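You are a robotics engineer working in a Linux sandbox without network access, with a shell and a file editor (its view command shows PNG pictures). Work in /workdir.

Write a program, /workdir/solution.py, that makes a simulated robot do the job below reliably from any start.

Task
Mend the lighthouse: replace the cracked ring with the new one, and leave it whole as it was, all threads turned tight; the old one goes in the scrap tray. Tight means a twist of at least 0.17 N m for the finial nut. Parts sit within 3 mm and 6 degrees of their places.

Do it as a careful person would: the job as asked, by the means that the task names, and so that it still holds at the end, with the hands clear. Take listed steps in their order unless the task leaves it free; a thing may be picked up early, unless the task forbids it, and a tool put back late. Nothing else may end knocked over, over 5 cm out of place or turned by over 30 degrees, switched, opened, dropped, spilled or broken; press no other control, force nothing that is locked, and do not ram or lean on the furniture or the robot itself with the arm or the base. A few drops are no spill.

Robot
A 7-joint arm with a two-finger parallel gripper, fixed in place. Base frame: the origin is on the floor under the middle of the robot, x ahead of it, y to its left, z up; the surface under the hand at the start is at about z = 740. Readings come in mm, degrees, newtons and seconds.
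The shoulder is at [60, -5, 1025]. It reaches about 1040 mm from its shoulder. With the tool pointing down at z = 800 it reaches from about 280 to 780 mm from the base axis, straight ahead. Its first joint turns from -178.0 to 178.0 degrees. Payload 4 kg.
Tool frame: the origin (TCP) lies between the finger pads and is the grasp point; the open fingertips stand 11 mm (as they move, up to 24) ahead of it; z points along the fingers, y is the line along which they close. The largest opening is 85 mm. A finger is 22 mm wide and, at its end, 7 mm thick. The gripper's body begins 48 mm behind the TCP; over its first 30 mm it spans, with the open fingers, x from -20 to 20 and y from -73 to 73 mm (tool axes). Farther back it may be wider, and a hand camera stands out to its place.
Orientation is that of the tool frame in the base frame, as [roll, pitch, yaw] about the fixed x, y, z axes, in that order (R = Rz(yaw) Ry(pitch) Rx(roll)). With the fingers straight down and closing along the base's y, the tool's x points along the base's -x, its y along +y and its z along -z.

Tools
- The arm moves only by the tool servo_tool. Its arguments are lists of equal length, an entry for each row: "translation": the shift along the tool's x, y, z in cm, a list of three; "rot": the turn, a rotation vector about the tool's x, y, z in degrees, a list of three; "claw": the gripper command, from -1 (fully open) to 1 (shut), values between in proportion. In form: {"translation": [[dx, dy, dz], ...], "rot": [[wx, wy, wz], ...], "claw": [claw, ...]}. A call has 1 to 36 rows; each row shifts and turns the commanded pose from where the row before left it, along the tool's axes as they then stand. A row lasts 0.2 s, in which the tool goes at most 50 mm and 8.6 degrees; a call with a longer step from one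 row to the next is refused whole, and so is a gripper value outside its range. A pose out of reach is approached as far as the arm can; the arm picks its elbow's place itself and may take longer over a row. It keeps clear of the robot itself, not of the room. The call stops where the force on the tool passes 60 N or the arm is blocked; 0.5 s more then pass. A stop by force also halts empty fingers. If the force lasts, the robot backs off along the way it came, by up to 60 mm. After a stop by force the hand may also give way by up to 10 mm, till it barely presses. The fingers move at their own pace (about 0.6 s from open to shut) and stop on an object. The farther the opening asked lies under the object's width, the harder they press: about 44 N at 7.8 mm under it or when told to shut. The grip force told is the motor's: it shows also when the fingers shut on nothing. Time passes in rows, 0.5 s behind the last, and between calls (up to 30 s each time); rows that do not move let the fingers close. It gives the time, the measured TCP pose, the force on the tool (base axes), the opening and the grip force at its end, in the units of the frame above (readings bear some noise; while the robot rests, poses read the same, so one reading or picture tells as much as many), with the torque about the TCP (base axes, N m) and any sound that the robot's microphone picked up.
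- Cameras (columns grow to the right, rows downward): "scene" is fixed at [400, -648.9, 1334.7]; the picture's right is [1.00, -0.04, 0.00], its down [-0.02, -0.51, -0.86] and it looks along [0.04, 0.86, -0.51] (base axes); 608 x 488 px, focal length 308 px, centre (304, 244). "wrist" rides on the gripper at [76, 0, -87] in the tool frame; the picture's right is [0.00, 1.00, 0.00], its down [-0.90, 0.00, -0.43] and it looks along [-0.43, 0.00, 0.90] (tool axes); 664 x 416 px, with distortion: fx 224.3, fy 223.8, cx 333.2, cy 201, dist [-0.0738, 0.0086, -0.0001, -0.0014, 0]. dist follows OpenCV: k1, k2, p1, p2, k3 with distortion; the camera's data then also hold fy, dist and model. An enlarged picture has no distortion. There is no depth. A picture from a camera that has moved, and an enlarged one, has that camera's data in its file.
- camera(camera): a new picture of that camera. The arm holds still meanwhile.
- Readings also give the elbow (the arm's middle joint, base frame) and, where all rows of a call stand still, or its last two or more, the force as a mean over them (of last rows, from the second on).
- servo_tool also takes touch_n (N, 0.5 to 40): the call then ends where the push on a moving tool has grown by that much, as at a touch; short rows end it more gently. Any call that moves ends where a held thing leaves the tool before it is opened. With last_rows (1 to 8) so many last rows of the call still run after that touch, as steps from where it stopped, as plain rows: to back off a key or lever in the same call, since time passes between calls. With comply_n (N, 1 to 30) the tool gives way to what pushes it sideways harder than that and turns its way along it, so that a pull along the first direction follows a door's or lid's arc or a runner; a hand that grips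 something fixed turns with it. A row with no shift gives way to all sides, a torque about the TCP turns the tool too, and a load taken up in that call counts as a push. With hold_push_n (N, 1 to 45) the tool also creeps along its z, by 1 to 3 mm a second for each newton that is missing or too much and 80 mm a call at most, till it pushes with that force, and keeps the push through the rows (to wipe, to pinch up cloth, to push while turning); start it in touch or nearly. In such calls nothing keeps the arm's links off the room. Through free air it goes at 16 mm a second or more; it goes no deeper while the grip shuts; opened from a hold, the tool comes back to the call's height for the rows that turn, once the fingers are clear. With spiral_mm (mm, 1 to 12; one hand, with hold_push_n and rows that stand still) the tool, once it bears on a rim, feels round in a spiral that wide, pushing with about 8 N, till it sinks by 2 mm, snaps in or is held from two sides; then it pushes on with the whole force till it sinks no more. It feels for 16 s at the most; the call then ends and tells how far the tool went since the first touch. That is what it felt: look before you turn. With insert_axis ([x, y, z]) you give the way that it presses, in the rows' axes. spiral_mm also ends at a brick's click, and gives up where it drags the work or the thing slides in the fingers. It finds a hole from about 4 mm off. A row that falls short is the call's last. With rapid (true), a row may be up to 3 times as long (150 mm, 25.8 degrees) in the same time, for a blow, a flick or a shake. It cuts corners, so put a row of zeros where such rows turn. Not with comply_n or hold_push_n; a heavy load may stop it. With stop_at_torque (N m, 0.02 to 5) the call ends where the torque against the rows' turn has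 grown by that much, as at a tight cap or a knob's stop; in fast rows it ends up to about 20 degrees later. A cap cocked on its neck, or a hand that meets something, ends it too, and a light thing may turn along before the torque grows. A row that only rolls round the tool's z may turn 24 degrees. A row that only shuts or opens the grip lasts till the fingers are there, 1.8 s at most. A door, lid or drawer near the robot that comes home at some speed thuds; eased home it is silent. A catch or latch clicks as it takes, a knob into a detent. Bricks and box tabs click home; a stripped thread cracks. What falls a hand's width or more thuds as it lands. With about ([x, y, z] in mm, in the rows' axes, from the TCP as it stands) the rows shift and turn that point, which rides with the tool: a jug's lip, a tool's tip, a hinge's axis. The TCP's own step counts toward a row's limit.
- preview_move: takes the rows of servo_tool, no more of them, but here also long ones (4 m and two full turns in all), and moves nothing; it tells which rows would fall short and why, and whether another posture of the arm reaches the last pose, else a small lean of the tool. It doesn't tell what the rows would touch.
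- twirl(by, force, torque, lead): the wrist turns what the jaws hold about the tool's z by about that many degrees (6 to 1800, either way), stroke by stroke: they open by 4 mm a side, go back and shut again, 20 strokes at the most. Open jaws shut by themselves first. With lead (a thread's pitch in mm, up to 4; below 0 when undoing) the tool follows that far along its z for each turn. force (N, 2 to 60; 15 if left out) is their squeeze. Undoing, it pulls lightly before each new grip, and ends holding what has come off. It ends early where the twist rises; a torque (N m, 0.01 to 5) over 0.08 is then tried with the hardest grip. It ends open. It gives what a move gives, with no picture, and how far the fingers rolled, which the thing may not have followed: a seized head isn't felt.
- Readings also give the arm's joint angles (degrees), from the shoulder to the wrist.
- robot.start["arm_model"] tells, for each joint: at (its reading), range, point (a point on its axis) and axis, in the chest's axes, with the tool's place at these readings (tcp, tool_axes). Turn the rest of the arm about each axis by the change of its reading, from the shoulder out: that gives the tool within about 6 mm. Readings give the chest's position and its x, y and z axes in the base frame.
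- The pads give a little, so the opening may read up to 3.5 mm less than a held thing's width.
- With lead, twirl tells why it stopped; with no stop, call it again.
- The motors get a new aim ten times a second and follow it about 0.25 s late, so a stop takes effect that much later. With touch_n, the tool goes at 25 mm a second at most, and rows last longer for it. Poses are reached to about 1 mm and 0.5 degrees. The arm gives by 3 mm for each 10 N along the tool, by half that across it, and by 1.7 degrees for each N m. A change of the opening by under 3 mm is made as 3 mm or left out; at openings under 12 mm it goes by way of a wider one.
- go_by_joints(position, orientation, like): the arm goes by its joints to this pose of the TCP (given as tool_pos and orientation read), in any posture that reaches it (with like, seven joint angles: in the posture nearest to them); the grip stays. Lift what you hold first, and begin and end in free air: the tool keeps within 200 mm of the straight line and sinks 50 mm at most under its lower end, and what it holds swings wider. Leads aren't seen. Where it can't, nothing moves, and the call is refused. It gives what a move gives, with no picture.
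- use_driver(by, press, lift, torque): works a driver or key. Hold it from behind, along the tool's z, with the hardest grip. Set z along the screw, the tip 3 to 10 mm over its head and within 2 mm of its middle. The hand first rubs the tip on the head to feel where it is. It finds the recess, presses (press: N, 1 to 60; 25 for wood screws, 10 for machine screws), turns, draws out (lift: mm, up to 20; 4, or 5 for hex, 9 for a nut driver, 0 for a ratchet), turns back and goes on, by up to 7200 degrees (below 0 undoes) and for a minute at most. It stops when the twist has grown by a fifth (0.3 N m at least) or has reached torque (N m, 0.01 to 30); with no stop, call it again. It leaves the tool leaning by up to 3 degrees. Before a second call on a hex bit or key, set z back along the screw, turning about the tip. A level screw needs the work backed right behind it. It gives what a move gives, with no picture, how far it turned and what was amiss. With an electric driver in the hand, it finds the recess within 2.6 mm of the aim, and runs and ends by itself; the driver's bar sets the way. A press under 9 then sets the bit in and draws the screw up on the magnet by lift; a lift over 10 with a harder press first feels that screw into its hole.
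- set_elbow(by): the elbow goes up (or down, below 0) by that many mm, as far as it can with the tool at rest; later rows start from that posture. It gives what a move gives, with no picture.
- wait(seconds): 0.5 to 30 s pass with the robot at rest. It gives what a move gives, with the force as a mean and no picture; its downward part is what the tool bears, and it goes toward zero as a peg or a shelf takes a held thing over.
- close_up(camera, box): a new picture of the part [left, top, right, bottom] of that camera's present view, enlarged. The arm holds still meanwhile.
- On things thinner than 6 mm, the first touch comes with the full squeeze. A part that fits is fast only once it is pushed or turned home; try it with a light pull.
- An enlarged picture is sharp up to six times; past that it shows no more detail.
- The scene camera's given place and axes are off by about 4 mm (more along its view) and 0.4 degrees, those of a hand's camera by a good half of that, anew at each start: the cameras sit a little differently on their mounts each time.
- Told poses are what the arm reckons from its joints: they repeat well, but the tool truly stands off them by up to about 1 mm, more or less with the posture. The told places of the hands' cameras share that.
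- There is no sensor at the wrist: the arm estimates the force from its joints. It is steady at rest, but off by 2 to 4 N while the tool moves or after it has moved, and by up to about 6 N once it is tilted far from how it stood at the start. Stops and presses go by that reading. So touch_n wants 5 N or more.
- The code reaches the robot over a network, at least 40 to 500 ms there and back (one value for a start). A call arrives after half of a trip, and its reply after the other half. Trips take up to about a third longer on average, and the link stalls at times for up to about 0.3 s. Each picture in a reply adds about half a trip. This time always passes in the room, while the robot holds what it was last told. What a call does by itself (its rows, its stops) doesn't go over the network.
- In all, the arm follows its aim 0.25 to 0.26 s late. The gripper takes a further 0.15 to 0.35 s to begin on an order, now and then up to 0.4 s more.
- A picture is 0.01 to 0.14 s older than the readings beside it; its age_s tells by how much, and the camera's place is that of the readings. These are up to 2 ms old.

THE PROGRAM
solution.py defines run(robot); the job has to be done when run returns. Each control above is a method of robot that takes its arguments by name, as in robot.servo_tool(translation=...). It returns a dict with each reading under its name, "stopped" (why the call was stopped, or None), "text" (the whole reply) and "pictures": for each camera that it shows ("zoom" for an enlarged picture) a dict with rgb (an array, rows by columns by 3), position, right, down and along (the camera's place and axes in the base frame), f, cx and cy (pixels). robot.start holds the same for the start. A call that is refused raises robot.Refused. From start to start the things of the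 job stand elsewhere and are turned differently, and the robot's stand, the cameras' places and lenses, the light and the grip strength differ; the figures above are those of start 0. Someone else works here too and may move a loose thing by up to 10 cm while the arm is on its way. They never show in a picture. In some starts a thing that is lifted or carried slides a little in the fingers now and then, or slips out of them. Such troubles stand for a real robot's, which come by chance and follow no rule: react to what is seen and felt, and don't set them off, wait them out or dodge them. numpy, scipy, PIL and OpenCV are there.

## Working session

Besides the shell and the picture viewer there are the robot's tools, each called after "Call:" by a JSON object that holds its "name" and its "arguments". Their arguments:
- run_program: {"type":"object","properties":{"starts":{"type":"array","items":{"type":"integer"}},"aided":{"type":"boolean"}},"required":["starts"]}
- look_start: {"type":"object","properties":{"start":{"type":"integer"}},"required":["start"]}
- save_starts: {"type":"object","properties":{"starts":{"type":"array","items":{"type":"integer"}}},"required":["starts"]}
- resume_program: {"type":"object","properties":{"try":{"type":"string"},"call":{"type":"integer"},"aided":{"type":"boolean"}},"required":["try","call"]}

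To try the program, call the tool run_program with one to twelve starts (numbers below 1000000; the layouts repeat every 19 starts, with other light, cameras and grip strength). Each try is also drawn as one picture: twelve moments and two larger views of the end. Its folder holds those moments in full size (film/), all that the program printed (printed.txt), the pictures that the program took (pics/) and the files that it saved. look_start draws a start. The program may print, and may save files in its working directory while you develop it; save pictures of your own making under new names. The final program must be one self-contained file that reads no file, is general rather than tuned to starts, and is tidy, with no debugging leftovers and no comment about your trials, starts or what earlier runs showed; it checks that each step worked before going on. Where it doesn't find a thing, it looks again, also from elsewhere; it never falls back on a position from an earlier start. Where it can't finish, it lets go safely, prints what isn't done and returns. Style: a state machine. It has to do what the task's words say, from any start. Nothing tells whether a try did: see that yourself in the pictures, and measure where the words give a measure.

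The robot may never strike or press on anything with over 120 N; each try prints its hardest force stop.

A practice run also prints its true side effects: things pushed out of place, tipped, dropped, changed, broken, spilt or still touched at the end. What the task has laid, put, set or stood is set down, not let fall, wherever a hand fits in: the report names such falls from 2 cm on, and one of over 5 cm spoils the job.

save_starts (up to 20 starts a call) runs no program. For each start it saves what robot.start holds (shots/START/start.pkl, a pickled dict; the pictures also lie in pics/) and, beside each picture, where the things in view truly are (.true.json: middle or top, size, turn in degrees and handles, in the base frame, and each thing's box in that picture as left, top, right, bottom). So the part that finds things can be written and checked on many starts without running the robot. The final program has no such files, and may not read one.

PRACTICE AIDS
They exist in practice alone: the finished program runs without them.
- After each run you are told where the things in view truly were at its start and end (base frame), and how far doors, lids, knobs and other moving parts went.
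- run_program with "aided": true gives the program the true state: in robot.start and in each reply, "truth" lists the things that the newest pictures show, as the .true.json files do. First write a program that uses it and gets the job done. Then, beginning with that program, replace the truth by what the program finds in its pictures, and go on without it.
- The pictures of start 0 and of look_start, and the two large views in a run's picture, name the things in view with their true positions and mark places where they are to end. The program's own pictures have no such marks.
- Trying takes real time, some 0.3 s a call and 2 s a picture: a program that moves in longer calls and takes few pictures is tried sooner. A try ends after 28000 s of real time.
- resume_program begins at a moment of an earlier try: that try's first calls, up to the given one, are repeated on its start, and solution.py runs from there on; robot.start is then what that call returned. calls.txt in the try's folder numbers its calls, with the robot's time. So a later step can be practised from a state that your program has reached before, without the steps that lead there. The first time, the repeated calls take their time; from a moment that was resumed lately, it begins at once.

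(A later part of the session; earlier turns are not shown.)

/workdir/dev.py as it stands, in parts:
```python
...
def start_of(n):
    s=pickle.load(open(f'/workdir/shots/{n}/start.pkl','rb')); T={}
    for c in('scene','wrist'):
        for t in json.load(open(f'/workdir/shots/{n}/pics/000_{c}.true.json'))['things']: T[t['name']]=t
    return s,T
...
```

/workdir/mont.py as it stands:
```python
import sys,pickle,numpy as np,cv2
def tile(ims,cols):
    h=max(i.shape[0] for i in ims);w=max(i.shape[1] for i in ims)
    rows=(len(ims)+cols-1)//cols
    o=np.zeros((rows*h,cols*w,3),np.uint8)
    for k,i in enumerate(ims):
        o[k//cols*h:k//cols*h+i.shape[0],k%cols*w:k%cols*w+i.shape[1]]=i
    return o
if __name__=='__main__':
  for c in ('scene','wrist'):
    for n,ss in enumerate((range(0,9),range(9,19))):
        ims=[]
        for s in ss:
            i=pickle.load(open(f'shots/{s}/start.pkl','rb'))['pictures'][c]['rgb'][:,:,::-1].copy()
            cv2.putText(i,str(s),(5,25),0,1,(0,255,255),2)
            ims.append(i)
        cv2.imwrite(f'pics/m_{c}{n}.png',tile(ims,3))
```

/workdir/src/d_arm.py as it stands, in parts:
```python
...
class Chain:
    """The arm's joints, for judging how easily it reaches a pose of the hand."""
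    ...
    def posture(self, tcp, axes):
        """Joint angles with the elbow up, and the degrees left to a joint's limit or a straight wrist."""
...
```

```bash
cd /workdir && cat src/z_dev.py edit.py dev.py fake.py
```

```text
# ===== development wrapper (not part of the final program) =====
import sys, pickle, time, traceback, os
np.set_printoptions(suppress=True, precision=2, linewidth=200)
_T = {}; _N = [0, 0]; _M = [None]; _Q = [None]
class _Spy:
    def __init__(s, robot, start):
        s._r = robot; s.start = start; s.Refused = robot.Refused
    def __getattr__(s, k):
        f = getattr(s._r, k)
        def g(**a):
            r = f(**a); _N[0] += 1
            for t in r.get('truth', []): _T[t['name']] = dict(t, call=_N[0])
            if r.get('pictures') and _M[0]:
                pic = list(r['pictures'].values())[0]; arm = _M[0].arm
                pickle.dump((pic, {k: v for k, v in arm.reading.items() if k != 'pictures'}, arm.mount, dict(_T)), open('v%03d.pkl' % _N[0], 'wb'))
            x = [l for l in r['text'].split('\n') if l.startswith(('heard', 'stopped', 'fingers rolled')) or 'short' in l or 'reach' in l]
            if x: print('      [%d] %s t=%s tcp %s w %s F %s: %s' % (_N[0], k, r.get('time_s'), r.get('tool_pos'), r.get('width'), r.get('ft_force'), ' / '.join(l[:70] for l in x)))
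            if k in ('go_by_joints', 'set_elbow'): print('      [%d] %s' % (_N[0], k), r['tool_pos'], _Q[0], '->', r['joint angles'], r['elbow'])
            if 'joint angles' in r: _Q[0] = r['joint angles']
            return r
        return g
_NAME = {'new ring': 'ring'}
def _err(shape, pose, name):
    t = _T.get(_NAME.get(name, name))
    if not t or 'centre' not in t: return ''
    return 'err %s lean %.1f/%s%s' % ((shape.middle(pose) - t['centre']).round(1), pose.lean, t.get('tilt'), '' if t['call'] == _N[0] else ' (old)')
_fit = fit_pose; _quiet = [0]; _L = []
def fit_pose(shape, pose, views, *a, **k):
    p, s = _fit(shape, pose, views, *a, **k); _L.append((p, s, views[0]))
    if not _quiet[0]:
        m = _M[0]; name = next((q.name for q in ([m.part] if m.part else []) + list(m.parts) if q.shape.profile is shape.profile), 'rod' if shape is ROD_TIP else 'crown')
        print('   [%d] fit %s sup %.2f col %.2f foot %s moved %s %s' % (_N[0], name, s, shape.colour_match(p, views[0]), p.foot, p.foot - pose.foot, _err(shape, p, name)))
    return p, s
_any = any_pose
def any_pose(shape, place, views):
    _quiet[0] = 1; t = time.time(); p, s = _any(shape, place, views); _quiet[0] = 0
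    print('   [%d] any_pose sup %.2f col %s foot %s axis %s %s %.1fs' % (_N[0], s, [round(shape.colour_match(p, v), 2) for v in views], p.foot, p.axis, _err(shape, p, _M[0].part.name), time.time() - t))
    return p, s
_see = Mender.see
def see(m, shape, pose, *a, **k):
    _quiet[0] = 1; _L.clear(); r = _see(m, shape, pose, *a, **k); _quiet[0] = 0
    p, s, v = max(_L, key=lambda e: e[1]); name = next((q.name for q in ([m.part] if m.part else []) + list(m.parts) if q.shape.profile is shape.profile), 'crown')
    print('   [%d] see %s %s sup %.2f col %.2f foot %s moved %s %s' % (_N[0], name, 'ok' if r else 'NO', s, shape.colour_match(p, v), p.foot, p.foot - pose.foot, _err(shape, p, name)))
    return r
Mender.see = see
def _tap(name, show):
    f = globals()[name]
    def g(*a, **k):
        r = f(*a, **k); print('   [%d] %s' % (_N[0], name), show(r)); return r
    globals()[name] = g
_tap('part_guesses', lambda r: [(p[:2].round().tolist(), round(m, 2)) for p, m in r[:4]])
_tap('tray_in', lambda r: (r, _T.get('scrap tray', {}).get('top')))
_tap('calibrate', lambda r: (r, _T.get('lantern roof', {}).get('centre')))
_cheap = Mover.cheapest
def _cheapest(options, what):
    r = _cheap(options, what)
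    if what != 'look there': print('   plan %s cost %.0f' % (what, min(o[0] for o in options)), (r[0], 'heading %.0f tilt %.0f' % (heading_of(r[1]), np.degrees(np.arcsin(r[1][2, 0])))) if len(r) > 1 else r)
    return r
Mover.cheapest = staticmethod(_cheapest)
def _dump(m):
    def plain(o):
        if isinstance(o, Part): return ('part', m.parts.index(o))
        if isinstance(o, Pose): return ('pose', o.foot, o.axis)
        if isinstance(o, list): return [plain(x) for x in o]
        return o
    d = {k: plain(v) for k, v in m.__dict__.items() if k not in ('arm', 'site', 'parts', 'troubles', 'state')}
    return dict(d=d, state=m.state.name, poses=[plain(p.pose) for p in m.parts], site=m.site and m.site.__dict__, arm={k: getattr(m.arm, k) for k in ('mount', 'opening', 'least_width', 'aim')})
def _restore(m, s):
    def full(o):
        if isinstance(o, tuple) and o and isinstance(o[0], str): return m.parts[o[1]] if o[0] == 'part' else Pose(o[1], o[2])
        if isinstance(o, list): return [full(x) for x in o]
        return o
    for k, v in s['d'].items(): setattr(m, k, full(v))
    for p, q in zip(m.parts, s['poses']): p.pose = full(q)
    m.site = Site(s['site']['foot']); m.site.__dict__.update(s['site']); m.arm.__dict__.update(s['arm']); m.state = State[s['state']]
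def _wrap(name):
    f = getattr(Mender, name)
    def g(m):
        if m.state.name.lower() == name:
            if name != 'decide': print('== [%d] t=%s %s %s  stack %s' % (_N[0], m.arm.reading['time_s'], name, m.part and m.part.name, len(m.stack)))
            pickle.dump(_dump(m), open('s%03d_%s.pkl' % (_N[0], name), 'wb'))
            r = HOOK(m, name)
            if r: return r
        return f(m)
    setattr(Mender, name, g)
for _s in State:
    if _s is not State.DONE: _wrap(_s.name.lower())
RESUME = None
def HOOK(m, name): return None
def run(robot):
    out = sys.stdout; sys.stdout = open('log.txt', 'w', buffering=1)
    start = robot.start
    if 'arm_model' not in start:
        d, n = RESUME; start = pickle.load(open('/workdir/runs/%s/start.pkl' % d, 'rb')); _N[0] = n
    pickle.dump(dict(start), open('start.pkl', 'wb'))
    for t in start.get('truth', []): _T[t['name']] = dict(t, call=0)
    m = _M[0] = Mender(_Spy(robot, start))
    if _N[0]:
        import glob
        _restore(m, pickle.load(open(sorted(glob.glob('/workdir/runs/%s/s%03d_*.pkl' % (d, n)), key=os.path.getmtime)[0], 'rb'))); m.arm.reading = robot.start
    try: m.run()
    except Exception: traceback.print_exc(file=sys.stdout)
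    print('END t=%s calls %d' % (m.arm.reading['time_s'], _N[0]))
    sys.stdout = out
    print(''.join(l[:150] for l in open('log.txt') if not l.startswith(('  ', '==')))[-600:])
def sub(f,a,b,n=1):
    s=open('/workdir/src/'+f).read(); assert s.count(a)>=1,(f,a)
    if n==1: assert s.count(a)==1,(f,a,s.count(a))
    open('/workdir/src/'+f,'w').write(s.replace(a,b))
def between(f,a,b,new):
    s=open('/workdir/src/'+f).read(); assert s.count(a)==1,(f,a,s.count(a)); i=s.index(a); j=s.index(b,i+1) if b else len(s)
    open('/workdir/src/'+f,'w').write(s[:i]+new+s[j:])
import glob,pickle,json,sys,os,time
for _f in sorted(glob.glob('/workdir/src/[a-y]_*.py')): exec(compile(open(_f).read(),_f,'exec'))
from mont import tile
np.set_printoptions(suppress=True,precision=2,linewidth=160)
def load(f,mount=None):
    import re
    n=int(re.search(r'start(\d+)',f).group(1)); pic,r=pickle.load(open(f,'rb'))[:2]
    sp=os.path.dirname(f)+'/start.pkl'; sp=sp if os.path.exists(sp) else f'/workdir/shots/{n}/start.pkl'
    st=pickle.load(open(sp,'rb')); v=View(pic,white_balance(st['pictures']['wrist'],at_height(st['tool_pos'],740)),r); v.raw=pic['rgb']; v.reading=r
    return v.corrected(mount) if mount is not None else v
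def draw(view,shape=None,pose=None,im=None,col=(0,255,255),text=None):
    im=np.clip(view.rgb,0,255).astype('u1')[:,:,::-1].copy() if im is None else im
    if shape is not None:
        p,t=shape.edges(pose,view); p=p[view.sees(p,0.6)]
        for u in view.project(p): cv2.circle(im,tuple(np.round(u*16).astype(int)),16,col,-1,cv2.LINE_AA,4)
    if text: cv2.putText(im,text,(5,20),0,.6,(0,255,255),2)
    return im
STARTS=list(range(19))+list(range(100,140))
def start_of(n):
    s=pickle.load(open(f'/workdir/shots/{n}/start.pkl','rb')); T={}
    for c in('scene','wrist'):
        for t in json.load(open(f'/workdir/shots/{n}/pics/000_{c}.true.json'))['things']: T[t['name']]=t
    return s,T
def loadv(f):
    pic,r,mount,T=pickle.load(open(f,'rb')); st=pickle.load(open(os.path.dirname(f)+'/start.pkl','rb'))
    v=View(pic,white_balance(st['pictures']['wrist'],at_height(st['tool_pos'],740)),r).corrected(mount); v.raw=pic['rgb']; v.reading=r; v.T=T
    return v
def show_matches(view,shape,pose,reach=0.5,text=None):
    im=np.clip(view.rgb,0,255).astype('u1')[:,:,::-1].copy()
    m=match_edges(shape,pose,view,reach); miss=m.misses(view,m.points); noise=max(reach/4,0.5/m.scale)
    for u,w,e in zip(view.project(m.points),m.weights,miss):
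        col=(0,255,0) if (w>0.2 and abs(e)<2*noise) else ((0,200,255) if w>0.2 else (0,0,255))
        cv2.circle(im,tuple(np.round(u*16).astype(int)),24,col,-1,cv2.LINE_AA,4)
    if text: cv2.putText(im,text,(5,20),0,.6,(0,255,255),2)
    return im
def last_views(d,n,k=2):
    fs=sorted(glob.glob(f'runs/{d}/v*.pkl')); i=fs.index(f'runs/{d}/v%03d.pkl'%n); return [loadv(x) for x in fs[i-k+1:i+1]]
from dev import *
class Fake:
    class Refused(Exception): pass
    def __init__(s,n):
        s.start,s.T=start_of(n); s.chain=Chain(s.start); s.p=np.array(s.start['tool_pos']); s.R=Rotation.from_euler('xyz',s.start['orientation'],degrees=True).as_matrix(); s.w=85; s.q=np.array(s.start['joint angles']); s.worst=99; s.swings=0; s.rows=0; s.notes=[]
    def reply(s):
        return dict(tool_pos=s.p.tolist(),orientation=Rotation.from_matrix(s.R).as_euler('xyz',degrees=True).tolist(),width=s.w,grip_force=30,stopped=None,**{'joint angles':s.q.tolist()},pictures=s.start['pictures'])
    def servo_tool(s,translation,rot,claw,**k):
        assert len(rot)<=36
        for t,r in zip(translation,rot):
            assert np.linalg.norm(t)<=5 and np.linalg.norm(r)<=8.6,(t,r)
            s.p=s.p+s.R@np.array(t)*10; s.R=s.R@turn(r); q,e=s.chain.posture(s.p,s.R); s.rows+=1
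            if abs(q[6]-s.q[6])>100: s.notes.append('wrap')
            s.q=q; s.worst=min(s.worst,e)
        return s.reply()
    def set_elbow(s,by): return s.reply()
    def go_by_joints(s,position,orientation,like):
        s.p=np.array(position); s.R=Rotation.from_euler('xyz',orientation,degrees=True).as_matrix(); s.q=np.array(like); s.swings+=1; return s.reply()
def hd(m): return '%d/%d'%(wrap(heading_of(m.arm.axes)-m.rod_heading),np.degrees(np.arcsin(m.arm.axes[2,0])))
if __name__=='__main__':
  for n in map(int,sys.argv[1:]):
    t0=time.time(); f=Fake(n); m=Mender(f); foot=at_height(f.T['tower foot']['centre'],740); m.site=Site(foot); m.site.bare[:]=m.site.cells[...,0]>250; out=[]
    top=foot+195*UP; m.overlook(top); outward=m.arm.chain.outward(top)
    side=np.copysign(1,m.arm.joints[6])
    for way,tilt in (120,0),(ROD_YAW,ROD_TILT),(0,0),(-120,0): m.travel(top+80*UP,hand_axes(outward+side*way,tilt))
    tr=f.T.get('scrap tray'); ring=f.T.get('ring')
    if not tr or not ring: print(n,'no truth'); continue
    m.site.tray=at_height(tr.get('top') or tr['centre'],740); m.rod_heading=outward+np.copysign(ROD_YAW,(m.site.tray-foot)@level(outward+90)); m.overlook(m.site.tray); out.append('tray '+hd(m)); m.new.pose=upright(at_height(ring['centre'],740))
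    vs=None
    for _ in range(2):
        m.overlook(m.new.pose.foot,slant=32,unlike=vs); e=m.arm.tcp+m.arm.axes@CAMERA_IN_TOOL; out.append('view '+hd(m)+(' %d'%angle_between(e-m.new.pose.foot,vs.eye-m.new.pose.foot) if vs else '')); vs=type('V',(),dict(eye=e))
    for part in(m.nut,m.roof,m.gallery,m.parts[2],m.old):
        m.part=part; tcp,axes,hold=m.rod_pose(part); m.hold=None; m.travel(tcp+45*UP,axes); m.arm.move(tcp); m.hold=hold; m.arm.move(at_height(tcp,985)); m.leave_stack(part)
        spot=m.free_spot([]) if part is not m.old else m.site.tray
        tcp,axes=m.plan_release(spot,part.tilt,part.width+15); m.travel(tcp+50*UP,axes); m.arm.move(tcp); part.pose=upright(spot); m.hold=None; out.append('%s %s'%((spot-foot)[:2].astype(int).tolist(),hd(m)))
    m.part=m.new; tcp,axes,hold,rel=m.plan_grip(m.new); m.travel(tcp,axes); out.append('ring '+hd(m))
    print(n,foot[:2],'rel %d'%(m.rod_heading-outward),' '.join(out),'| ease %d swings %d rows %d'%(f.worst,f.swings,f.rows),f.notes,'%.0fs'%(time.time()-t0),flush=True)
```

```bash
cd /workdir && ls runs | tail -20 && head -c 5000 runs/016_start5/log.txt; python - <<'E'
from dev import *
for n in range(19):
    s,T=start_of(n); c=Chain(s); R=Rotation.from_euler('xyz',s['orientation'],degrees=True).as_matrix()
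    q,e=c.posture(np.array(s['tool_pos']),R)
    print(n,s['tool_pos'],np.round(s['joint angles']),np.round(q),round(e),s['elbow'],np.round(T['tower foot']['centre'][:2]))
E
```

```text
009_start9
010_start0
010_start1
010_start13
011_start0
012_start0
015_start0
015_start9
016_start0
016_start1
016_start10
016_start13
016_start15
016_start17
016_start2
016_start3
016_start4
016_start5
016_start6
016_start8
== [0] t=0.0 survey None  stack 6
      [2] set_elbow t=6.3 tcp [604.2, 172.6, 1069.3] w 85.2 F [-1.2, -0.2, 0.5]: out of reach, approached as far as the arm can: row 1
      [2] set_elbow [604.2, 172.6, 1069.3] [166.4, -45.0, 120.7, 53.4, 26.6, 92.8, 66.6] -> [173.3, -39.3, 143.7, 53.3, 10.3, 90.1, 76.4] [323.9, -14.0, 1353.1]
   [4] fit crown sup 1.00 col 1.00 foot [604.77 217.53 912.27] moved [-0.33  0.05  2.27] 
== [4] t=7.1 calibrate None  stack 6
      [8] set_elbow t=10.8 tcp [604.5, 217.9, 1015.3] w 85.2 F [0.8, -1.1, 0.8]: out of reach, approached as far as the arm can: row 1
      [8] set_elbow [604.5, 217.9, 1015.3] [175.5, -54.8, 106.1, 54.5, 52.7, 98.9, 93.8] -> [175.5, -54.7, 106.2, 54.5, 52.5, 98.9, 93.7] [400.0, -13.0, 1272.9]
      [13] set_elbow t=17.5 tcp [604.2, 217.4, 1014.7] w 85.2 F [0.1, 1.3, 1.8]: out of reach, approached as far as the arm can: row 1
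      [13] set_elbow [604.2, 217.4, 1014.7] [146.1, -58.9, 96.9, 77.5, 28.6, 64.4, 52.1] -> [166.6, -36.7, 156.2, 76.7, -27.0, 65.6, 92.7] [306.8, -41.1, 1364.0]
      [18] set_elbow t=22.4 tcp [605.5, 217.1, 1015.0] w 85.2 F [-1.2, -0.2, -1.2]: out of reach, approached as far as the arm can: row 1
      [18] set_elbow [605.5, 217.1, 1015.0] [175.3, -53.8, 108.3, 54.8, 50.4, 97.5, -25.4] -> [175.4, -53.8, 108.5, 54.8, 50.4, 97.5, -25.2] [396.1, -12.9, 1278.2]
      [23] set_elbow t=28.6 tcp [605.1, 217.8, 1014.5] w 85.2 F [-0.6, -0.4, -0.4]: out of reach, approached as far as the arm can: row 1
      [23] set_elbow [605.1, 217.8, 1014.5] [175.2, -54.1, 107.5, 55.1, 51.3, 97.7, -145.6] -> [175.2, -54.1, 107.5, 55.1, 51.2, 97.7, -145.4] [397.0, -15.0, 1276.0]
   [26] calibrate ((array([600.58, 217.06, 910.03]), array([-2.31,  0.68,  1.47,  0.25, -0.42, -0.11]), 0.9872509960159362), [600.0, 216.0, 920.0])
== [26] t=29.4 find_tray None  stack 6
      [27] servo_tool t=32.2 tcp [602.3, 219.9, 1019.8] w 85.2 F [-0.8, 0.9, 1.1]: out of reach, approached as far as the arm can: row 1 (row 1: joint 1 
      [28] servo_tool t=33.0 tcp [602.5, 218.9, 1023.8] w 85.2 F [-0.9, -0.7, -0.7]: out of reach, approached as far as the arm can: row 1 (row 1: joint 1 
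find_tray, tower: the hand fell short of its pose
== [28] t=33.0 find_tray None  stack 6
      [29] servo_tool t=34.4 tcp [602.5, 218.7, 1024.8] w 85.2 F [-0.3, -0.3, 0.0]: out of reach, approached as far as the arm can: row 1 (row 1: joint 1 
      [30] servo_tool t=35.2 tcp [602.5, 217.8, 1030.6] w 85.2 F [0.5, 0.7, -1.3]: out of reach, approached as far as the arm can: row 1 (row 1: joint 1 
find_tray, tower: the hand fell short of its pose
== [30] t=35.2 find_tray None  stack 6
      [31] servo_tool t=36.5 tcp [602.4, 217.6, 1030.7] w 85.2 F [0.8, 0.4, -1.5]: out of reach, approached as far as the arm can: row 1 (row 1: joint 1 
      [32] servo_tool t=37.3 tcp [602.7, 216.7, 1036.1] w 85.2 F [1.8, -1.7, -0.6]: out of reach, approached as far as the arm can: row 1 (row 1: joint 1 
find_tray, tower: the hand fell short of its pose
== [32] t=37.3 find_tray None  stack 6
      [33] servo_tool t=38.6 tcp [602.6, 216.8, 1036.9] w 85.2 F [0.2, -0.2, -0.7]: out of reach, approached as far as the arm can: row 1 (row 1: joint 1 
      [34] servo_tool t=39.4 tcp [603.2, 215.2, 1041.3] w 85.2 F [-1.2, -0.8, -1.7]: out of reach, approached as far as the arm can: row 1 (row 1: joint 1 
find_tray, tower: the hand fell short of its pose
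== [34] t=39.4 find_tray None  stack 6
      [35] servo_tool t=40.8 tcp [603.3, 215.2, 1042.2] w 85.2 F [-0.6, -1.0, 0.6]: out of reach, approached as far as the arm can: row 1 (row 1: joint 1 
      [36] servo_tool t=41.5 tcp [603.4, 214.8, 1046.7] w 85.2 F [1.1, 0.4, 0.5]: out of reach, approached as far as the arm can: row 1 (row 1: joint 1 
find_tray, tower: the hand fell short of its pose
== [36] t=41.5 give_up None  stack 6
Not done: the new ring is not on the tower; the cracked ring is not in the scrap tray; the nut is not known to be tight.
END t=42.4 calls 37
0 [392.0, 166.1, 1159.3] [  1.  10. -32.  76.   5.  95. 148.] [ 26.   8.   0.  77.   0.  95. 154.] 21 [130.2, -5.0, 1439.9] [650. 266.]
1 [411.6, 204.1, 1114.4] [ 13.  14. -23.  79.   5.  88. 145.] [ 30.  13.   0.  80.  -0.  88. 150.] 25 [159.1, 17.0, 1433.1] [550. 216.]
2 [340.1, 309.7, 1100.6] [ 49.  14.   2.  80.  -0.  86. 133.] [ 48.  14.   0.  80.   0.  86. 132.] 31 [132.0, 75.1, 1433.0] [550. 266.]
3 [221.1, 304.3, 1150.6] [ 60.   4.  -2.  83.   0.  93. 118.] [ 62.   4.   0.  83.   0.  93. 118.] 24 [79.9, 24.2, 1444.0] [550. 116.]
4 [427.2, 169.7, 1080.7] [ -7.  18. -44.  84.  12.  83. 143.] [ 25.  13.   0.  85.  -0.  82. 155.] 20 [180.9, -22.8, 1427.1] [550. 316.]
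5 [374.1, -44.5, 1166.9] [105. -33.  65.  85.  31. 107. 146.] [  -8.    1.    0.   84.   -0.   95. -172.] 3 [127.0, -214.9, 1380.1] [600. 216.]
6 [374.0, 43.3, 1145.8] [113. -26.  72.  89.  25.  98. 140.] [  8.   0.   0.  88.   0.  92. 172.] 3 [138.0, -159.0, 1407.0] [600. 166.]
7 [429.6, 80.9, 1152.7] [135. -30.  86.  79.  30. 102. 136.] [ 12.   9.   0.  77.  -0.  94. 168.] 7 [211.0, -134.0, 1394.1] [600. 216.]
8 [-114.5, -358.0, 1083.7] [-115.   12.    2.   86.   -0.   82.  -64.] [-116.   12.    0.   86.   -0.   82.  -64.] 35 [18.0, -76.0, 1437.0] [ 266. -550.]
9 [406.7, -118.3, 1117.2] [  18.    8.   44.   87.   -6.   88. -154.] [ -19.    7.    0.   86.   -0.   87. -161.] 14 [121.1, 12.0, 1440.9] [550. 166.]
10 [434.8, -149.6, 1138.3] [   1.   13.   30.   76.   -6.   92. -151.] [ -22.   12.    0.   76.    0.   92. -158.] 17 [156.0, -5.0, 1435.0] [600. 116.]
11 [437.3, -8.3, 1127.3] [-54.  31. -90.  81.  31.  98. 149.] [  -1.    9.    0.   82.   -0.   89. -179.] -4 [174.1, -174.9, 1390.0] [550. 166.]
12 [375.8, 23.5, 1160.0] [111. -27.  70.  87.  26. 102. 142.] [  4.   0.   0.  85.  -0.  94. 176.] -1 [136.0, -169.1, 1403.0] [550. 216.]
13 [363.2, 99.8, 1188.5] [114. -11.  81.  81.  11. 100. 150.] [ 18.   1.   0.  79.  -0.  99. 162.] 13 [99.0, -63.1, 1439.0] [650. 216.]
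14 [272.7, 259.2, 1125.7] [ 50.   3.  -1.  89.   0.  88. 130.] [ 50.   3.   0.  89.   0.  88. 130.] 29 [78.1, 13.0, 1445.1] [550. 216.]
15 [339.1, 163.0, 1151.7] [ 19.   2. -12.  86.   0.  93. 150.] [ 30.   1.   0.  86.   0.  93. 150.] 24 [71.9, -2.0, 1445.0] [550. 166.]
16 [359.9, 112.4, 1188.6] [122. -17.  78.  81.  17. 102. 139.] [ 20.   1.   0.  79.  -0.  99. 160.] 15 [131.9, -95.0, 1429.0] [550. 216.]
17 [450.5, 92.5, 1128.3] [-28.  21. -62.  76.  19.  93. 149.] [ 13.  12.   0.  78.  -0.  90. 167.] 8 [186.1, -77.0, 1418.9] [600. 116.]
18 [311.1, 338.8, 1098.1] [ 58.  15.   7.  80.  -2.  86. 128.] [ 53.  15.   0.  80.  -0.  86. 127.] 31 [121.9, 89.0, 1431.0] [550. 266.]
```

```bash
cd /workdir && for d in runs/016_*; do echo $d $(grep -c 'set_elbow \[' $d/log.txt) $(grep -c go_by_joints $d/log.txt); grep -h 'set_elbow \[\|go_by_joints \[' $d/log.txt | cut -c7-190 | head -4; done
```

```text
runs/016_start0 8 0
[11] set_elbow [649.9, 264.3, 1015.6] [-5.5, 46.1, -27.6, 60.0, -19.5, 68.9, 82.4] -> [-2.4, 45.0, -20.4, 60.0, -25.2, 70.3, 85.6] [355.2, -17.8, 1323.9]
[20] set_elbow [649.7, 264.9, 1014.5] [30.4, 52.7, 26.1, 30.8, -20.9, 98.5, -112.7] -> [27.2, 52.4, 13.2, 30.1, -10.7, 97.9, -115.9] [359.9, 148.1, 1281.0]
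[69] set_elbow [494.3, 265.1, 982.1] [13.9, 33.0, -29.7, 77.8, 16.5, 73.2, 127.5] -> [19.8, 31.5, -19.4, 77.6, 10.5, 72.6, 132.4] [267.0, 69.0, 1384.1]
[91] set_elbow [499.0, 166.8, 980.7] [-10.3, 43.8, -24.5, 70.3, -16.0, 89.8, 124.0] -> [-6.2, 42.7, -16.3, 70.4, -20.6, 91.3, 127.8] [341.9, -35.9, 1334.9]
runs/016_start1 11 0
[19] set_elbow [550.4, 215.7, 1015.3] [44.7, 35.6, 40.3, 68.6, -22.2, 83.2, -103.1] -> [29.0, 32.4, 9.8, 67.9, -5.3, 80.0, -115.5] [261.0, 105.0, 1379.0]
[38] set_elbow [379.3, -218.0, 1083.0] [-15.0, 10.5, 24.2, 88.7, -4.3, 81.8, -20.6] -> [-14.8, 10.5, 24.1, 88.7, -4.1, 81.8, -20.8] [134.9, -26.0, 1438.0]
[72] set_elbow [394.6, 216.2, 982.1] [-1.2, 22.3, -46.5, 98.9, 17.5, 66.3, 123.2] -> [5.8, 19.8, -35.9, 99.0, 12.5, 65.3, 128.2] [199.2, 6.9, 1422.1]
[83] set_elbow [549.5, 211.9, 982.0] [-14.9, 34.3, -27.2, 88.9, -28.1, 57.4, 96.8] -> [-8.9, 32.6, -17.2, 89.2, -34.5, 59.9, 101.7] [282.0, -40.8, 1380.0]
runs/016_start10 10 0
[19] set_elbow [599.9, 118.4, 1015.1] [-7.9, 41.4, -44.2, 62.3, 27.6, 85.8, 102.6] -> [7.0, 35.5, -10.4, 63.0, 6.2, 81.8, 116.5] [302.9, 24.1, 1367.9]
[68] set_elbow [445.0, 115.7, 982.2] [-13.7, 21.5, -41.4, 98.3, 15.5, 66.1, 125.5] -> [-6.6, 19.4, -31.0, 98.5, 10.9, 65.2, 130.1] [195.0, -22.1, 1422.8]
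[79] set_elbow [598.8, 110.4, 982.2] [-23.7, 35.6, -23.6, 85.7, -30.1, 59.1, 97.6] -> [-17.4, 34.1, -13.0, 86.0, -36.7, 61.9, 102.6] [282.0, -75.9, 1374.1]
[135] set_elbow [409.2, 208.3, 980.2] [-8.8, 33.7, -26.1, 89.9, -20.4, 78.7, 124.3] -> [-1.3, 31.8, -13.7, 90.4, -25.9, 81.0, 129.8] [280.9, -11.0, 1382.9]
runs/016_start13 12 1
[2] set_elbow [639.2, 151.0, 1069.1] [169.4, -40.4, 137.9, 53.5, 17.0, 85.5, 46.8] -> [172.1, -39.0, 145.4, 53.4, 11.7, 85.0, 49.9] [321.9, -19.0, 1354.1]
[9] go_by_joints [293.5, 306.1, 1139.5] [175.7, -61.8, 90.8, 39.3, 66.1, 109.8, 73.9] -> [52.5, -11.2, 0.5, 106.5, -0.6, 54.9, 1.3] [15.1, -68.1, 1437.9]
[29] set_elbow [647.3, 216.0, 1014.4] [31.9, 49.5, 37.4, 40.6, -27.5, 95.6, -108.5] -> [30.4, 49.0, 32.8, 40.2, -24.1, 95.1, -109.8] [338.9, 157.2, 1297.9]
[34] set_elbow [597.1, 247.3, 1069.4] [40.9, 35.9, 24.0, 54.8, -4.4, 84.4, -51.7] -> [40.9, 35.9, 24.0, 54.7, -4.4, 84.5, -51.8] [252.0, 157.8, 1364.0]
runs/016_start15 7 0
[15] set_elbow [550.7, 166.2, 1014.7] [30.1, 30.5, 20.1, 72.4, -10.3, 78.8, 8.6] -> [30.1, 30.4, 20.1, 72.5, -10.3, 78.7, 8.8] [249.1, 103.0, 1386.9]
[20] set_elbow [549.9, 167.8, 1015.1] [45.3, 35.3, 49.4, 73.1, -26.4, 83.2, -98.7] -> [36.1, 31.6, 30.9, 72.7, -16.1, 80.0, -106.8] [244.1, 126.8, 1381.9]
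[25] set_elbow [516.1, 217.0, 1068.9] [46.8, 27.0, 23.7, 69.9, 1.8, 83.3, -81.4] -> [46.7, 27.0, 23.8, 69.8, 1.8, 83.4, -81.4] [196.9, 136.9, 1399.2]
[40] set_elbow [533.6, -119.7, 1081.7] [-1.2, 25.2, 22.6, 68.9, -9.7, 87.9, -23.2] -> [-1.1, 25.1, 22.6, 69.0, -9.6, 87.8, -23.3] [239.9, -9.0, 1405.1]
runs/016_start17 20 0
[2] set_elbow [598.3, 40.7, 1069.2] [-19.3, 35.7, -35.1, 59.4, 7.9, 87.3, 75.7] -> [-16.9, 34.5, -29.4, 59.7, 4.4, 86.9, 78.1] [283.9, -74.9, 1373.1]
[8] set_elbow [600.0, 117.1, 1015.5] [-4.4, 39.3, -34.8, 62.2, 21.2, 84.4, 106.6] -> [10.2, 35.3, -3.8, 62.8, 2.2, 82.1, 119.0] [300.1, 38.1, 1369.0]
[21] set_elbow [600.2, 117.0, 1014.8] [35.4, 39.6, 48.3, 65.0, -28.5, 86.2, -100.2] -> [16.0, 34.7, 7.6, 63.8, -4.2, 81.4, -116.6] [292.0, 61.0, 1369.9]
[40] set_elbow [398.4, -263.9, 1082.6] [-17.4, 17.1, 29.2, 81.1, -8.3, 84.3, 13.8] -> [-17.2, 17.1, 29.2, 81.1, -8.0, 84.2, 13.5] [179.3, -43.1, 1425.9]
runs/016_start2 3 0
[15] set_elbow [549.2, 264.4, 1015.3] [45.9, 37.9, 36.1, 63.2, -21.2, 85.0, 14.8] -> [42.5, 36.9, 28.8, 63.0, -16.8, 84.0, 12.0] [252.1, 168.0, 1360.0]
[20] set_elbow [549.7, 264.5, 1015.0] [53.5, 42.3, 55.6, 63.8, -34.1, 89.2, -96.7] -> [31.5, 35.4, 6.9, 62.5, -4.3, 82.1, -116.3] [271.0, 122.9, 1367.0]
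[74] set_elbow [395.0, 265.4, 982.8] [7.6, 25.9, -44.9, 93.6, 19.4, 68.7, 122.3] -> [30.4, 20.2, -10.7, 94.3, 4.1, 66.0, 137.1] [186.8, 68.0, 1420.0]
runs/016_start3 9 0
[2] set_elbow [533.7, 57.9, 1069.3] [17.5, 23.9, 29.6, 75.6, -23.6, 86.0, 101.8] -> [17.6, 23.8, 29.6, 75.7, -23.6, 86.0, 101.8] [226.0, 45.8, 1409.0]
[8] set_elbow [549.0, 115.3, 1014.7] [26.1, 28.3, 21.4, 76.2, -10.2, 77.2, 128.9] -> [26.0, 28.3, 21.4, 76.3, -10.3, 77.2, 128.8] [244.0, 83.1, 1394.0]
[13] set_elbow [549.2, 115.3, 1014.4] [5.6, 26.2, 22.1, 93.2, -50.8, 74.0, 113.3] -> [5.6, 26.2, 22.1, 93.1, -50.7, 74.0, 113.4] [248.0, 13.1, 1401.0]
[18] set_elbow [549.2, 116.1, 1015.3] [38.7, 31.5, 43.9, 76.8, -21.6, 79.9, 18.3] -> [24.5, 27.9, 18.6, 76.3, -8.8, 76.9, 7.9] [243.0, 77.2, 1395.8]
runs/016_start4 7 0
[2] set_elbow [544.5, 280.9, 1069.8] [13.0, 32.1, -22.0, 62.0, 1.9, 80.8, 53.7] -> [22.2, 30.4, -3.9, 62.6, -8.4, 81.1, 60.6] [259.1, 74.9, 1387.9]
[20] set_elbow [552.3, 315.9, 1014.9] [48.2, 42.3, 36.9, 55.2, -23.9, 88.6, -105.7] -> [40.5, 40.4, 18.3, 54.6, -11.8, 86.5, -112.6] [271.8, 174.0, 1343.8]
[36] set_elbow [414.8, -84.4, 1082.9] [5.2, 7.5, 21.9, 92.1, -2.9, 81.3, -21.0] -> [5.3, 7.4, 21.9, 92.1, -2.7, 81.3, -21.0] [117.0, -1.0, 1441.9]
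[88] set_elbow [395.7, 315.0, 982.9] [15.6, 29.7, -42.9, 87.5, 20.6, 70.9, 122.4] -> [31.7, 24.7, -16.9, 88.0, 7.5, 68.2, 134.1] [211.1, 87.2, 1407.9]
runs/016_start5 5 0
[2] set_elbow [604.2, 172.6, 1069.3] [166.4, -45.0, 120.7, 53.4, 26.6, 92.8, 66.6] -> [173.3, -39.3, 143.7, 53.3, 10.3, 90.1, 76.4] [323.9, -14.0, 1353.1]
[8] set_elbow [604.5, 217.9, 1015.3] [175.5, -54.8, 106.1, 54.5, 52.7, 98.9, 93.8] -> [175.5, -54.7, 106.2, 54.5, 52.5, 98.9, 93.7] [400.0, -13.0, 1272.9]
[13] set_elbow [604.2, 217.4, 1014.7] [146.1, -58.9, 96.9, 77.5, 28.6, 64.4, 52.1] -> [166.6, -36.7, 156.2, 76.7, -27.0, 65.6, 92.7] [306.8, -41.1, 1364.0]
[18] set_elbow [605.5, 217.1, 1015.0] [175.3, -53.8, 108.3, 54.8, 50.4, 97.5, -25.4] -> [175.4, -53.8, 108.5, 54.8, 50.4, 97.5, -25.2] [396.1, -12.9, 1278.2]
runs/016_start6 9 1
[2] set_elbow [607.2, 108.8, 1069.4] [159.3, -42.1, 124.5, 56.9, 22.3, 90.8, 68.3] -> [171.0, -35.5, 156.3, 56.5, 1.5, 88.6, 81.6] [302.0, -21.1, 1368.9]
[8] set_elbow [601.6, 163.8, 1014.8] [173.3, -43.4, 131.0, 60.9, 31.5, 87.7, 102.6] -> [175.0, -42.0, 136.2, 60.9, 27.9, 86.5, 104.7] [338.9, -8.0, 1339.9]
[13] set_elbow [601.3, 165.1, 1014.6] [146.1, -40.5, 128.8, 82.7, -8.4, 58.0, 79.0] -> [157.6, -34.4, 152.2, 82.3, -26.6, 62.4, 93.0] [284.1, -73.7, 1374.0]
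[18] set_elbow [601.8, 165.3, 1015.2] [175.1, -42.0, 136.8, 60.6, 27.0, 86.5, -15.0] -> [175.2, -42.0, 136.9, 60.6, 27.0, 86.5, -14.8] [337.9, -7.1, 1340.7]
runs/016_start8 15 0
[15] set_elbow [265.6, -548.7, 1015.6] [-82.2, 43.6, -31.1, 52.4, 20.7, 88.5, -10.9] -> [-79.6, 42.5, -24.2, 52.6, 15.9, 87.6, -8.5] [105.0, -278.9, 1336.9]
[20] set_elbow [266.1, -549.1, 1014.5] [-87.5, 47.5, -48.4, 52.2, 33.6, 91.5, 102.4] -> [-79.1, 42.3, -23.2, 52.9, 15.5, 87.2, 111.7] [107.9, -278.0, 1338.0]
[173] set_elbow [451.0, -551.2, 822.4] [-14.8, 65.9, 52.5, 71.3, -12.1, 44.3, -69.1] -> [-30.0, 57.7, 17.4, 70.6, 32.2, 47.8, -97.7] [366.0, -182.9, 1248.0]
[186] set_elbow [62.0, -604.8, 978.3] [-61.1, 30.4, 20.4, 93.9, 34.7, 37.4, -77.0] -> [-61.0, 30.4, 20.4, 93.9, 34.8, 37.4, -77.1] [158.8, -190.7, 1387.0]
```

```bash
cd /workdir && for d in runs/016_*; do echo "--- $d"; awk '/^== /{p=($0 ~ /thread/)} p' $d/log.txt | grep -c 'stopped' ; awk '/^== /{p=($0 ~ /thread new/)} p' $d/log.txt | cut -c1-170; done | head -120
```

```text
--- runs/016_start0
4
== [172] t=464.7 thread new ring  stack 0
      [175] set_elbow t=475.9 tcp [650.2, 211.9, 983.1] w 48.1 F [-1.9, 1.8, -0.4]: out of reach, approached as far as the arm can: row 1
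      [175] set_elbow [650.2, 211.9, 983.1] [-25.8, 67.9, -84.3, 63.8, 35.7, 71.1, 55.9] -> [-2.8, 44.8, -8.8, 64.7, -35.0, 71.9, 97.9] [355.1, -20.0, 1324.0]
   [177] see new ring ok sup 0.94 col 1.00 foot [649.02 218.57 956.7 ] moved [-0.32  0.45  0.03] err [-0.  -0.6  0.7] lean 0.7/1
   [178] fit rod sup 0.99 col 1.00 foot [650.   265.76 929.56] moved [-0.11 -0.03 -0.  ] 
      [188] servo_tool t=493.8 tcp [650.2, 259.4, 849.9] w 48.1 F [-1.3, 2.2, 1.0]: stopped in row 3: the force on the tool changed by as much as was aske
   [194] see new ring ok sup 1.00 col 0.95 foot [650.28 266.56 824.84] moved [0.28 0.8  3.28] err [ 0.1 -0.5  2.8] lean 0.7/0
--- runs/016_start1
5
== [182] t=489.3 thread new ring  stack 0
      [185] set_elbow t=501.6 tcp [548.9, 163.4, 983.6] w 48.8 F [-1.3, 1.6, 2.3]: out of reach, approached as far as the arm can: row 1
      [185] set_elbow [548.9, 163.4, 983.6] [-41.8, 65.6, -91.9, 87.9, 37.8, 64.7, 48.0] -> [-15.3, 32.7, -18.3, 89.1, -33.0, 63.2, 105.2] [276.1, -64.9, 1379.9]
   [187] see new ring ok sup 0.91 col 1.00 foot [550.6  169.26 957.77] moved [0.39 0.97 0.53] err [0.6 0.2 0.8] lean 0.5/0
   [188] fit rod sup 0.99 col 1.00 foot [550.31 216.48 930.02] moved [-0.05  0.02 -0.  ] 
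      [197] servo_tool t=512.0 tcp [550.9, 209.2, 966.7] w 48.8 F [0.3, 0.6, 2.1]: stopped in row 6: the force on the tool changed by as much as was aske
      [202] servo_tool t=524.9 tcp [550.6, 211.3, 849.8] w 48.8 F [0.3, 0.6, 3.7]: stopped in row 3: the force on the tool changed by as much as was aske
      [207] set_elbow t=531.1 tcp [550.3, 212.2, 969.0] w 65.6 F [-0.3, 1.0, 1.8]: out of reach, approached as far as the arm can: row 1
      [207] set_elbow [550.3, 212.2, 969.0] [-11.6, 34.3, -21.5, 90.0, -32.2, 57.1, 101.0] -> [-2.5, 32.6, -6.9, 90.4, -40.9, 61.4, 107.6] [285.8, -15.0, 1380.0]
   [209] see new ring ok sup 1.00 col 0.95 foot [550.77 217.08 825.74] moved [0.46 0.59 3.71] err [-0.2 -0.1  3.7] lean 0.6/0
--- runs/016_start10
4
== [181] t=465.0 thread new ring  stack 0
   [185] see new ring ok sup 0.87 col 1.00 foot [588.61  69.55 957.66] moved [0.25 0.34 0.71] err [0.4 0.5 1.7] lean 0.9/0
   [186] fit rod sup 0.94 col 1.00 foot [600.09 115.95 930.55] moved [-0.02 -0.06 -0.  ] 
      [192] servo_tool t=485.0 tcp [598.1, 110.0, 850.8] w 48.3 F [2.5, -0.5, 2.4]: stopped in row 3: the force on the tool changed by as much as was aske
   [198] see new ring ok sup 1.00 col 1.00 foot [599.48 116.26 825.74] moved [-0.62  0.31  3.19] err [0.4 0.3 3.7] lean 0.6/0
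--- runs/016_start13
4
== [192] t=539.7 thread new ring  stack 0
      [195] set_elbow t=549.6 tcp [644.8, 164.1, 986.0] w 48.0 F [-0.9, 0.2, 1.5]: out of reach, approached as far as the arm can: row 1
      [195] set_elbow [644.8, 164.1, 986.0] [-32.5, 62.5, -77.4, 69.3, 27.1, 65.8, 59.0] -> [-8.0, 41.7, -9.2, 70.3, -35.5, 69.7, 99.3] [335.2, -44.1, 1339.9]
   [197] see new ring ok sup 0.83 col 1.00 foot [647.72 172.15 957.7 ] moved [ 0.62  2.67 -0.04] err [0.5 0.8 1.7] lean 1.6/1
   [198] fit rod sup 0.94 col 1.00 foot [650.19 216.47 931.07] moved [ 0.06  0.   -0.  ] 
      [209] servo_tool t=572.0 tcp [649.0, 208.0, 852.7] w 47.6 F [0.4, 0.6, 2.7]: stopped in row 3: the force on the tool changed by as much as was aske
   [215] see new ring ok sup 1.00 col 0.99 foot [649.33 216.13 826.42] moved [-0.86 -0.34  3.36] err [0.4 0.2 4.4] lean 0.3/0
--- runs/016_start15
7
== [186] t=497.4 thread new ring  stack 0
   [190] see new ring ok sup 0.92 col 0.99 foot [546.41 121.16 957.38] moved [ 0.17 -0.08  0.8 ] err [0.3 0.  1.4] lean 0.7/0
   [191] fit rod sup 0.95 col 1.00 foot [550.36 166.07 930.25] moved [-0.12 -0.1  -0.  ] 
      [196] servo_tool t=514.3 tcp [549.6, 160.8, 886.2] w 48.4 F [0.3, -0.8, -0.1]: stopped in row 26: the force on the tool changed by as much as was ask
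      [197] servo_tool t=516.4 tcp [549.7, 160.7, 871.1] w 48.4 F [-0.5, -0.7, -1.6]: stopped in row 7: the force on the tool changed by as much as was aske
      [198] servo_tool t=518.1 tcp [549.6, 160.7, 861.8] w 48.4 F [0.7, -1.1, -0.6]: stopped in row 5: the force on the tool changed by as much as was aske
      [199] servo_tool t=520.3 tcp [549.5, 160.9, 849.8] w 48.4 F [-0.6, 0.5, 0.1]: stopped in row 7: the force on the tool changed by as much as was aske
   [205] see new ring ok sup 1.00 col 0.93 foot [549.49 167.06 825.63] moved [-0.87  0.99  3.38] err [0.4 0.1 3.6] lean 0.3/0
--- runs/016_start17
4
== [188] t=495.7 thread new ring  stack 0
      [191] set_elbow t=506.8 tcp [588.1, 64.2, 983.8] w 48.9 F [-0.9, -0.6, -5.5]: out of reach, approached as far as the arm can: row 1
      [191] set_elbow [588.1, 64.2, 983.8] [-51.5, 63.4, -87.1, 84.9, 33.2, 63.1, 52.5] -> [-26.5, 34.5, -19.2, 86.2, -32.1, 63.4, 103.6] [269.1, -111.0, 1373.0]
   [193] see new ring ok sup 0.95 col 1.00 foot [589.94  69.62 958.62] moved [ 0.02 -0.6   1.4 ] err [-0.1 -0.3  0.6] lean 0.4/1
   [194] fit rod sup 1.00 col 1.00 foot [600.04 115.76 930.55] moved [0.05 0.13 0.  ] 
      [202] servo_tool t=524.6 tcp [598.9, 111.0, 848.8] w 48.9 F [0.0, -2.4, -3.7]: stopped in row 3: the force on the tool changed by as much as was aske
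      [207] set_elbow t=530.8 tcp [598.4, 111.0, 970.0] w 65.3 F [-0.4, -1.2, -4.0]: out of reach, approached as far as the arm can: row 1
      [207] set_elbow [598.4, 111.0, 970.0] [-21.3, 35.5, -20.1, 87.0, -32.0, 58.1, 99.7] -> [-12.4, 34.0, -5.5, 87.4, -40.9, 62.3, 106.3] [288.0, -55.9, 1374.1]
   [209] see new ring ok sup 1.00 col 0.92 foot [600.91 117.42 826.29] moved [0.88 1.66 3.74] err [0.8 0.2 4.3] lean 1.0/0
thread, new ring: it does not show on its seat
--- runs/016_start2
6
== [180] t=478.5 thread new ring  stack 0
   [184] see new ring ok sup 0.90 col 1.00 foot [551.82 219.29 957.05] moved [-0.19 -0.12  0.7 ] err [0.  0.2 1. ] lean 0.9/1
   [185] fit rod sup 0.97 col 1.00 foot [549.82 265.98 930.45] moved [-0.12  0.02 -0.  ] 
      [195] servo_tool t=498.2 tcp [550.5, 260.7, 892.0] w 48.0 F [-0.6, 1.0, -2.4]: stopped in row 24: the force on the tool changed by as much as was ask
      [196] servo_tool t=501.4 tcp [550.9, 260.5, 861.4] w 48.0 F [-0.1, 1.4, -0.3]: stopped in row 13: the force on the tool changed by as much as was ask
      [197] servo_tool t=503.2 tcp [551.0, 260.5, 850.6] w 48.0 F [-0.3, 0.3, 0.4]: stopped in row 6: the force on the tool changed by as much as was aske
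   [203] see new ring ok sup 1.00 col 0.98 foot [550.64 266.61 825.64] moved [0.82 0.63 3.19] err [-0.4 -0.4  3.6] lean 0.2/0
--- runs/016_start3
4
== [199] t=549.0 thread new ring  stack 0
   [203] see new ring ok sup 0.90 col 1.00 foot [540.49  72.02 957.94] moved [ 0.07 -0.02  1.03] err [ 0.4 -0.1  0.9] lean 0.7/0
   [204] fit rod sup 0.97 col 1.00 foot [550.02 116.15 930.4 ] moved [ 0.05  0.02 -0.  ] 
      [215] servo_tool t=576.7 tcp [548.2, 111.7, 849.8] w 48.8 F [1.7, -1.1, -0.7]: stopped in row 3: the force on the tool changed by as much as was aske
   [221] see new ring ok sup 1.00 col 1.00 foot [549.56 116.98 825.69] moved [-0.46  0.83  3.29] err [ 0.6 -0.1  3.7] lean 0.2/0
--- runs/016_start4
4
== [191] t=504.1 thread new ring  stack 0
      [194] set_elbow t=514.9 tcp [557.7, 264.7, 983.9] w 48.1 F [-1.2, -2.8, 0.4]: out of reach, approached as far as the arm can: row 1
      [194] set_elbow [557.7, 264.7, 983.9] [-26.2, 63.2, -84.0, 78.6, 31.9, 64.7, 53.9] -> [6.9, 36.2, -1.4, 80.1, -41.0, 69.6, 106.6] [307.1, 24.9, 1363.8]
   [196] see new ring ok sup 0.93 col 1.00 foot [556.68 268.63 958.38] moved [ 0.08 -0.05  0.66] err [-0.3 -0.5  1.4] lean 0.5/0
   [197] fit rod sup 0.97 col 1.00 foot [550.28 315.65 930.81] moved [ 0.06 -0.02 -0.  ] 
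      [208] servo_tool t=535.1 tcp [551.8, 310.9, 850.1] w 48.1 F [-1.5, -3.1, 0.1]: stopped in row 3: the force on the tool changed by as much as was aske
   [214] see new ring ok sup 0.98 col 1.00 foot [551.14 316.86 826.42] moved [0.86 1.21 3.61] err [ 0.1 -0.4  4.4] lean 1.0/0
--- runs/016_start5
0
--- runs/016_start6
4
== [218] t=614.2 thread new ring  stack 0
   [222] see new ring ok sup 0.90 col 0.99 foot [593.1  118.33 955.37] moved [-0.09 -0.02 -1.39] err [ 0.5  0.2 -0.6] lean 1.7/0
   [223] fit rod sup 0.99 col 1.00 foot [600.51 165.01 930.73] moved [-0.13 -0.11 -0.  ] 
      [229] servo_tool t=638.3 tcp [598.9, 160.0, 850.4] w 48.5 F [-1.0, 1.0, 3.9]: stopped in row 3: the force on the tool changed by as much as was aske
   [235] see new ring ok sup 1.00 col 1.00 foot [600.32 166.41 823.79] moved [-0.19  1.4   1.06] err [-0.7 -0.6  1.8] lean 0.1/0
--- runs/016_start8
4
== [197] t=562.5 thread new ring  stack 0
      [200] set_elbow t=572.7 tcp [212.7, -546.8, 985.7] w 48.0 F [3.4, -0.9, -2.0]: out of reach, approached as far as the arm can: row 1
      [200] set_elbow [212.7, -546.8, 985.7] [-127.8, 60.9, -79.5, 77.7, 26.6, 63.1, 58.3] -> [-102.8, 37.7, -14.5, 78.6, -33.1, 66.4, 101.2] [-2.0, -248.1, 1358.9]
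   [202] see new ring ok sup 0.97 col 1.00 foot [ 218.61 -547.68  958.75] moved [-0.34 -0.38  0.69] err [-0.5 -0.7  1.8] lean 0.5/0
   [203] fit rod sup 0.97 col 1.00 foot [ 265.3  -550.66  931.07] moved [-0.04  0.03 -0.  ] 
      [214] servo_tool t=595.5 tcp [258.8, -550.0, 850.6] w 48.0 F [4.3, 1.2, 0.1]: stopped in row 2: the force on the tool changed by as much as was aske
   [220] see new ring ok sup 1.00 col 0.96 foot [ 264.83 -550.59  825.9 ] moved [-0.47  0.07  2.82] err [-0.3  0.4  3.9] lean 0.6/0
```

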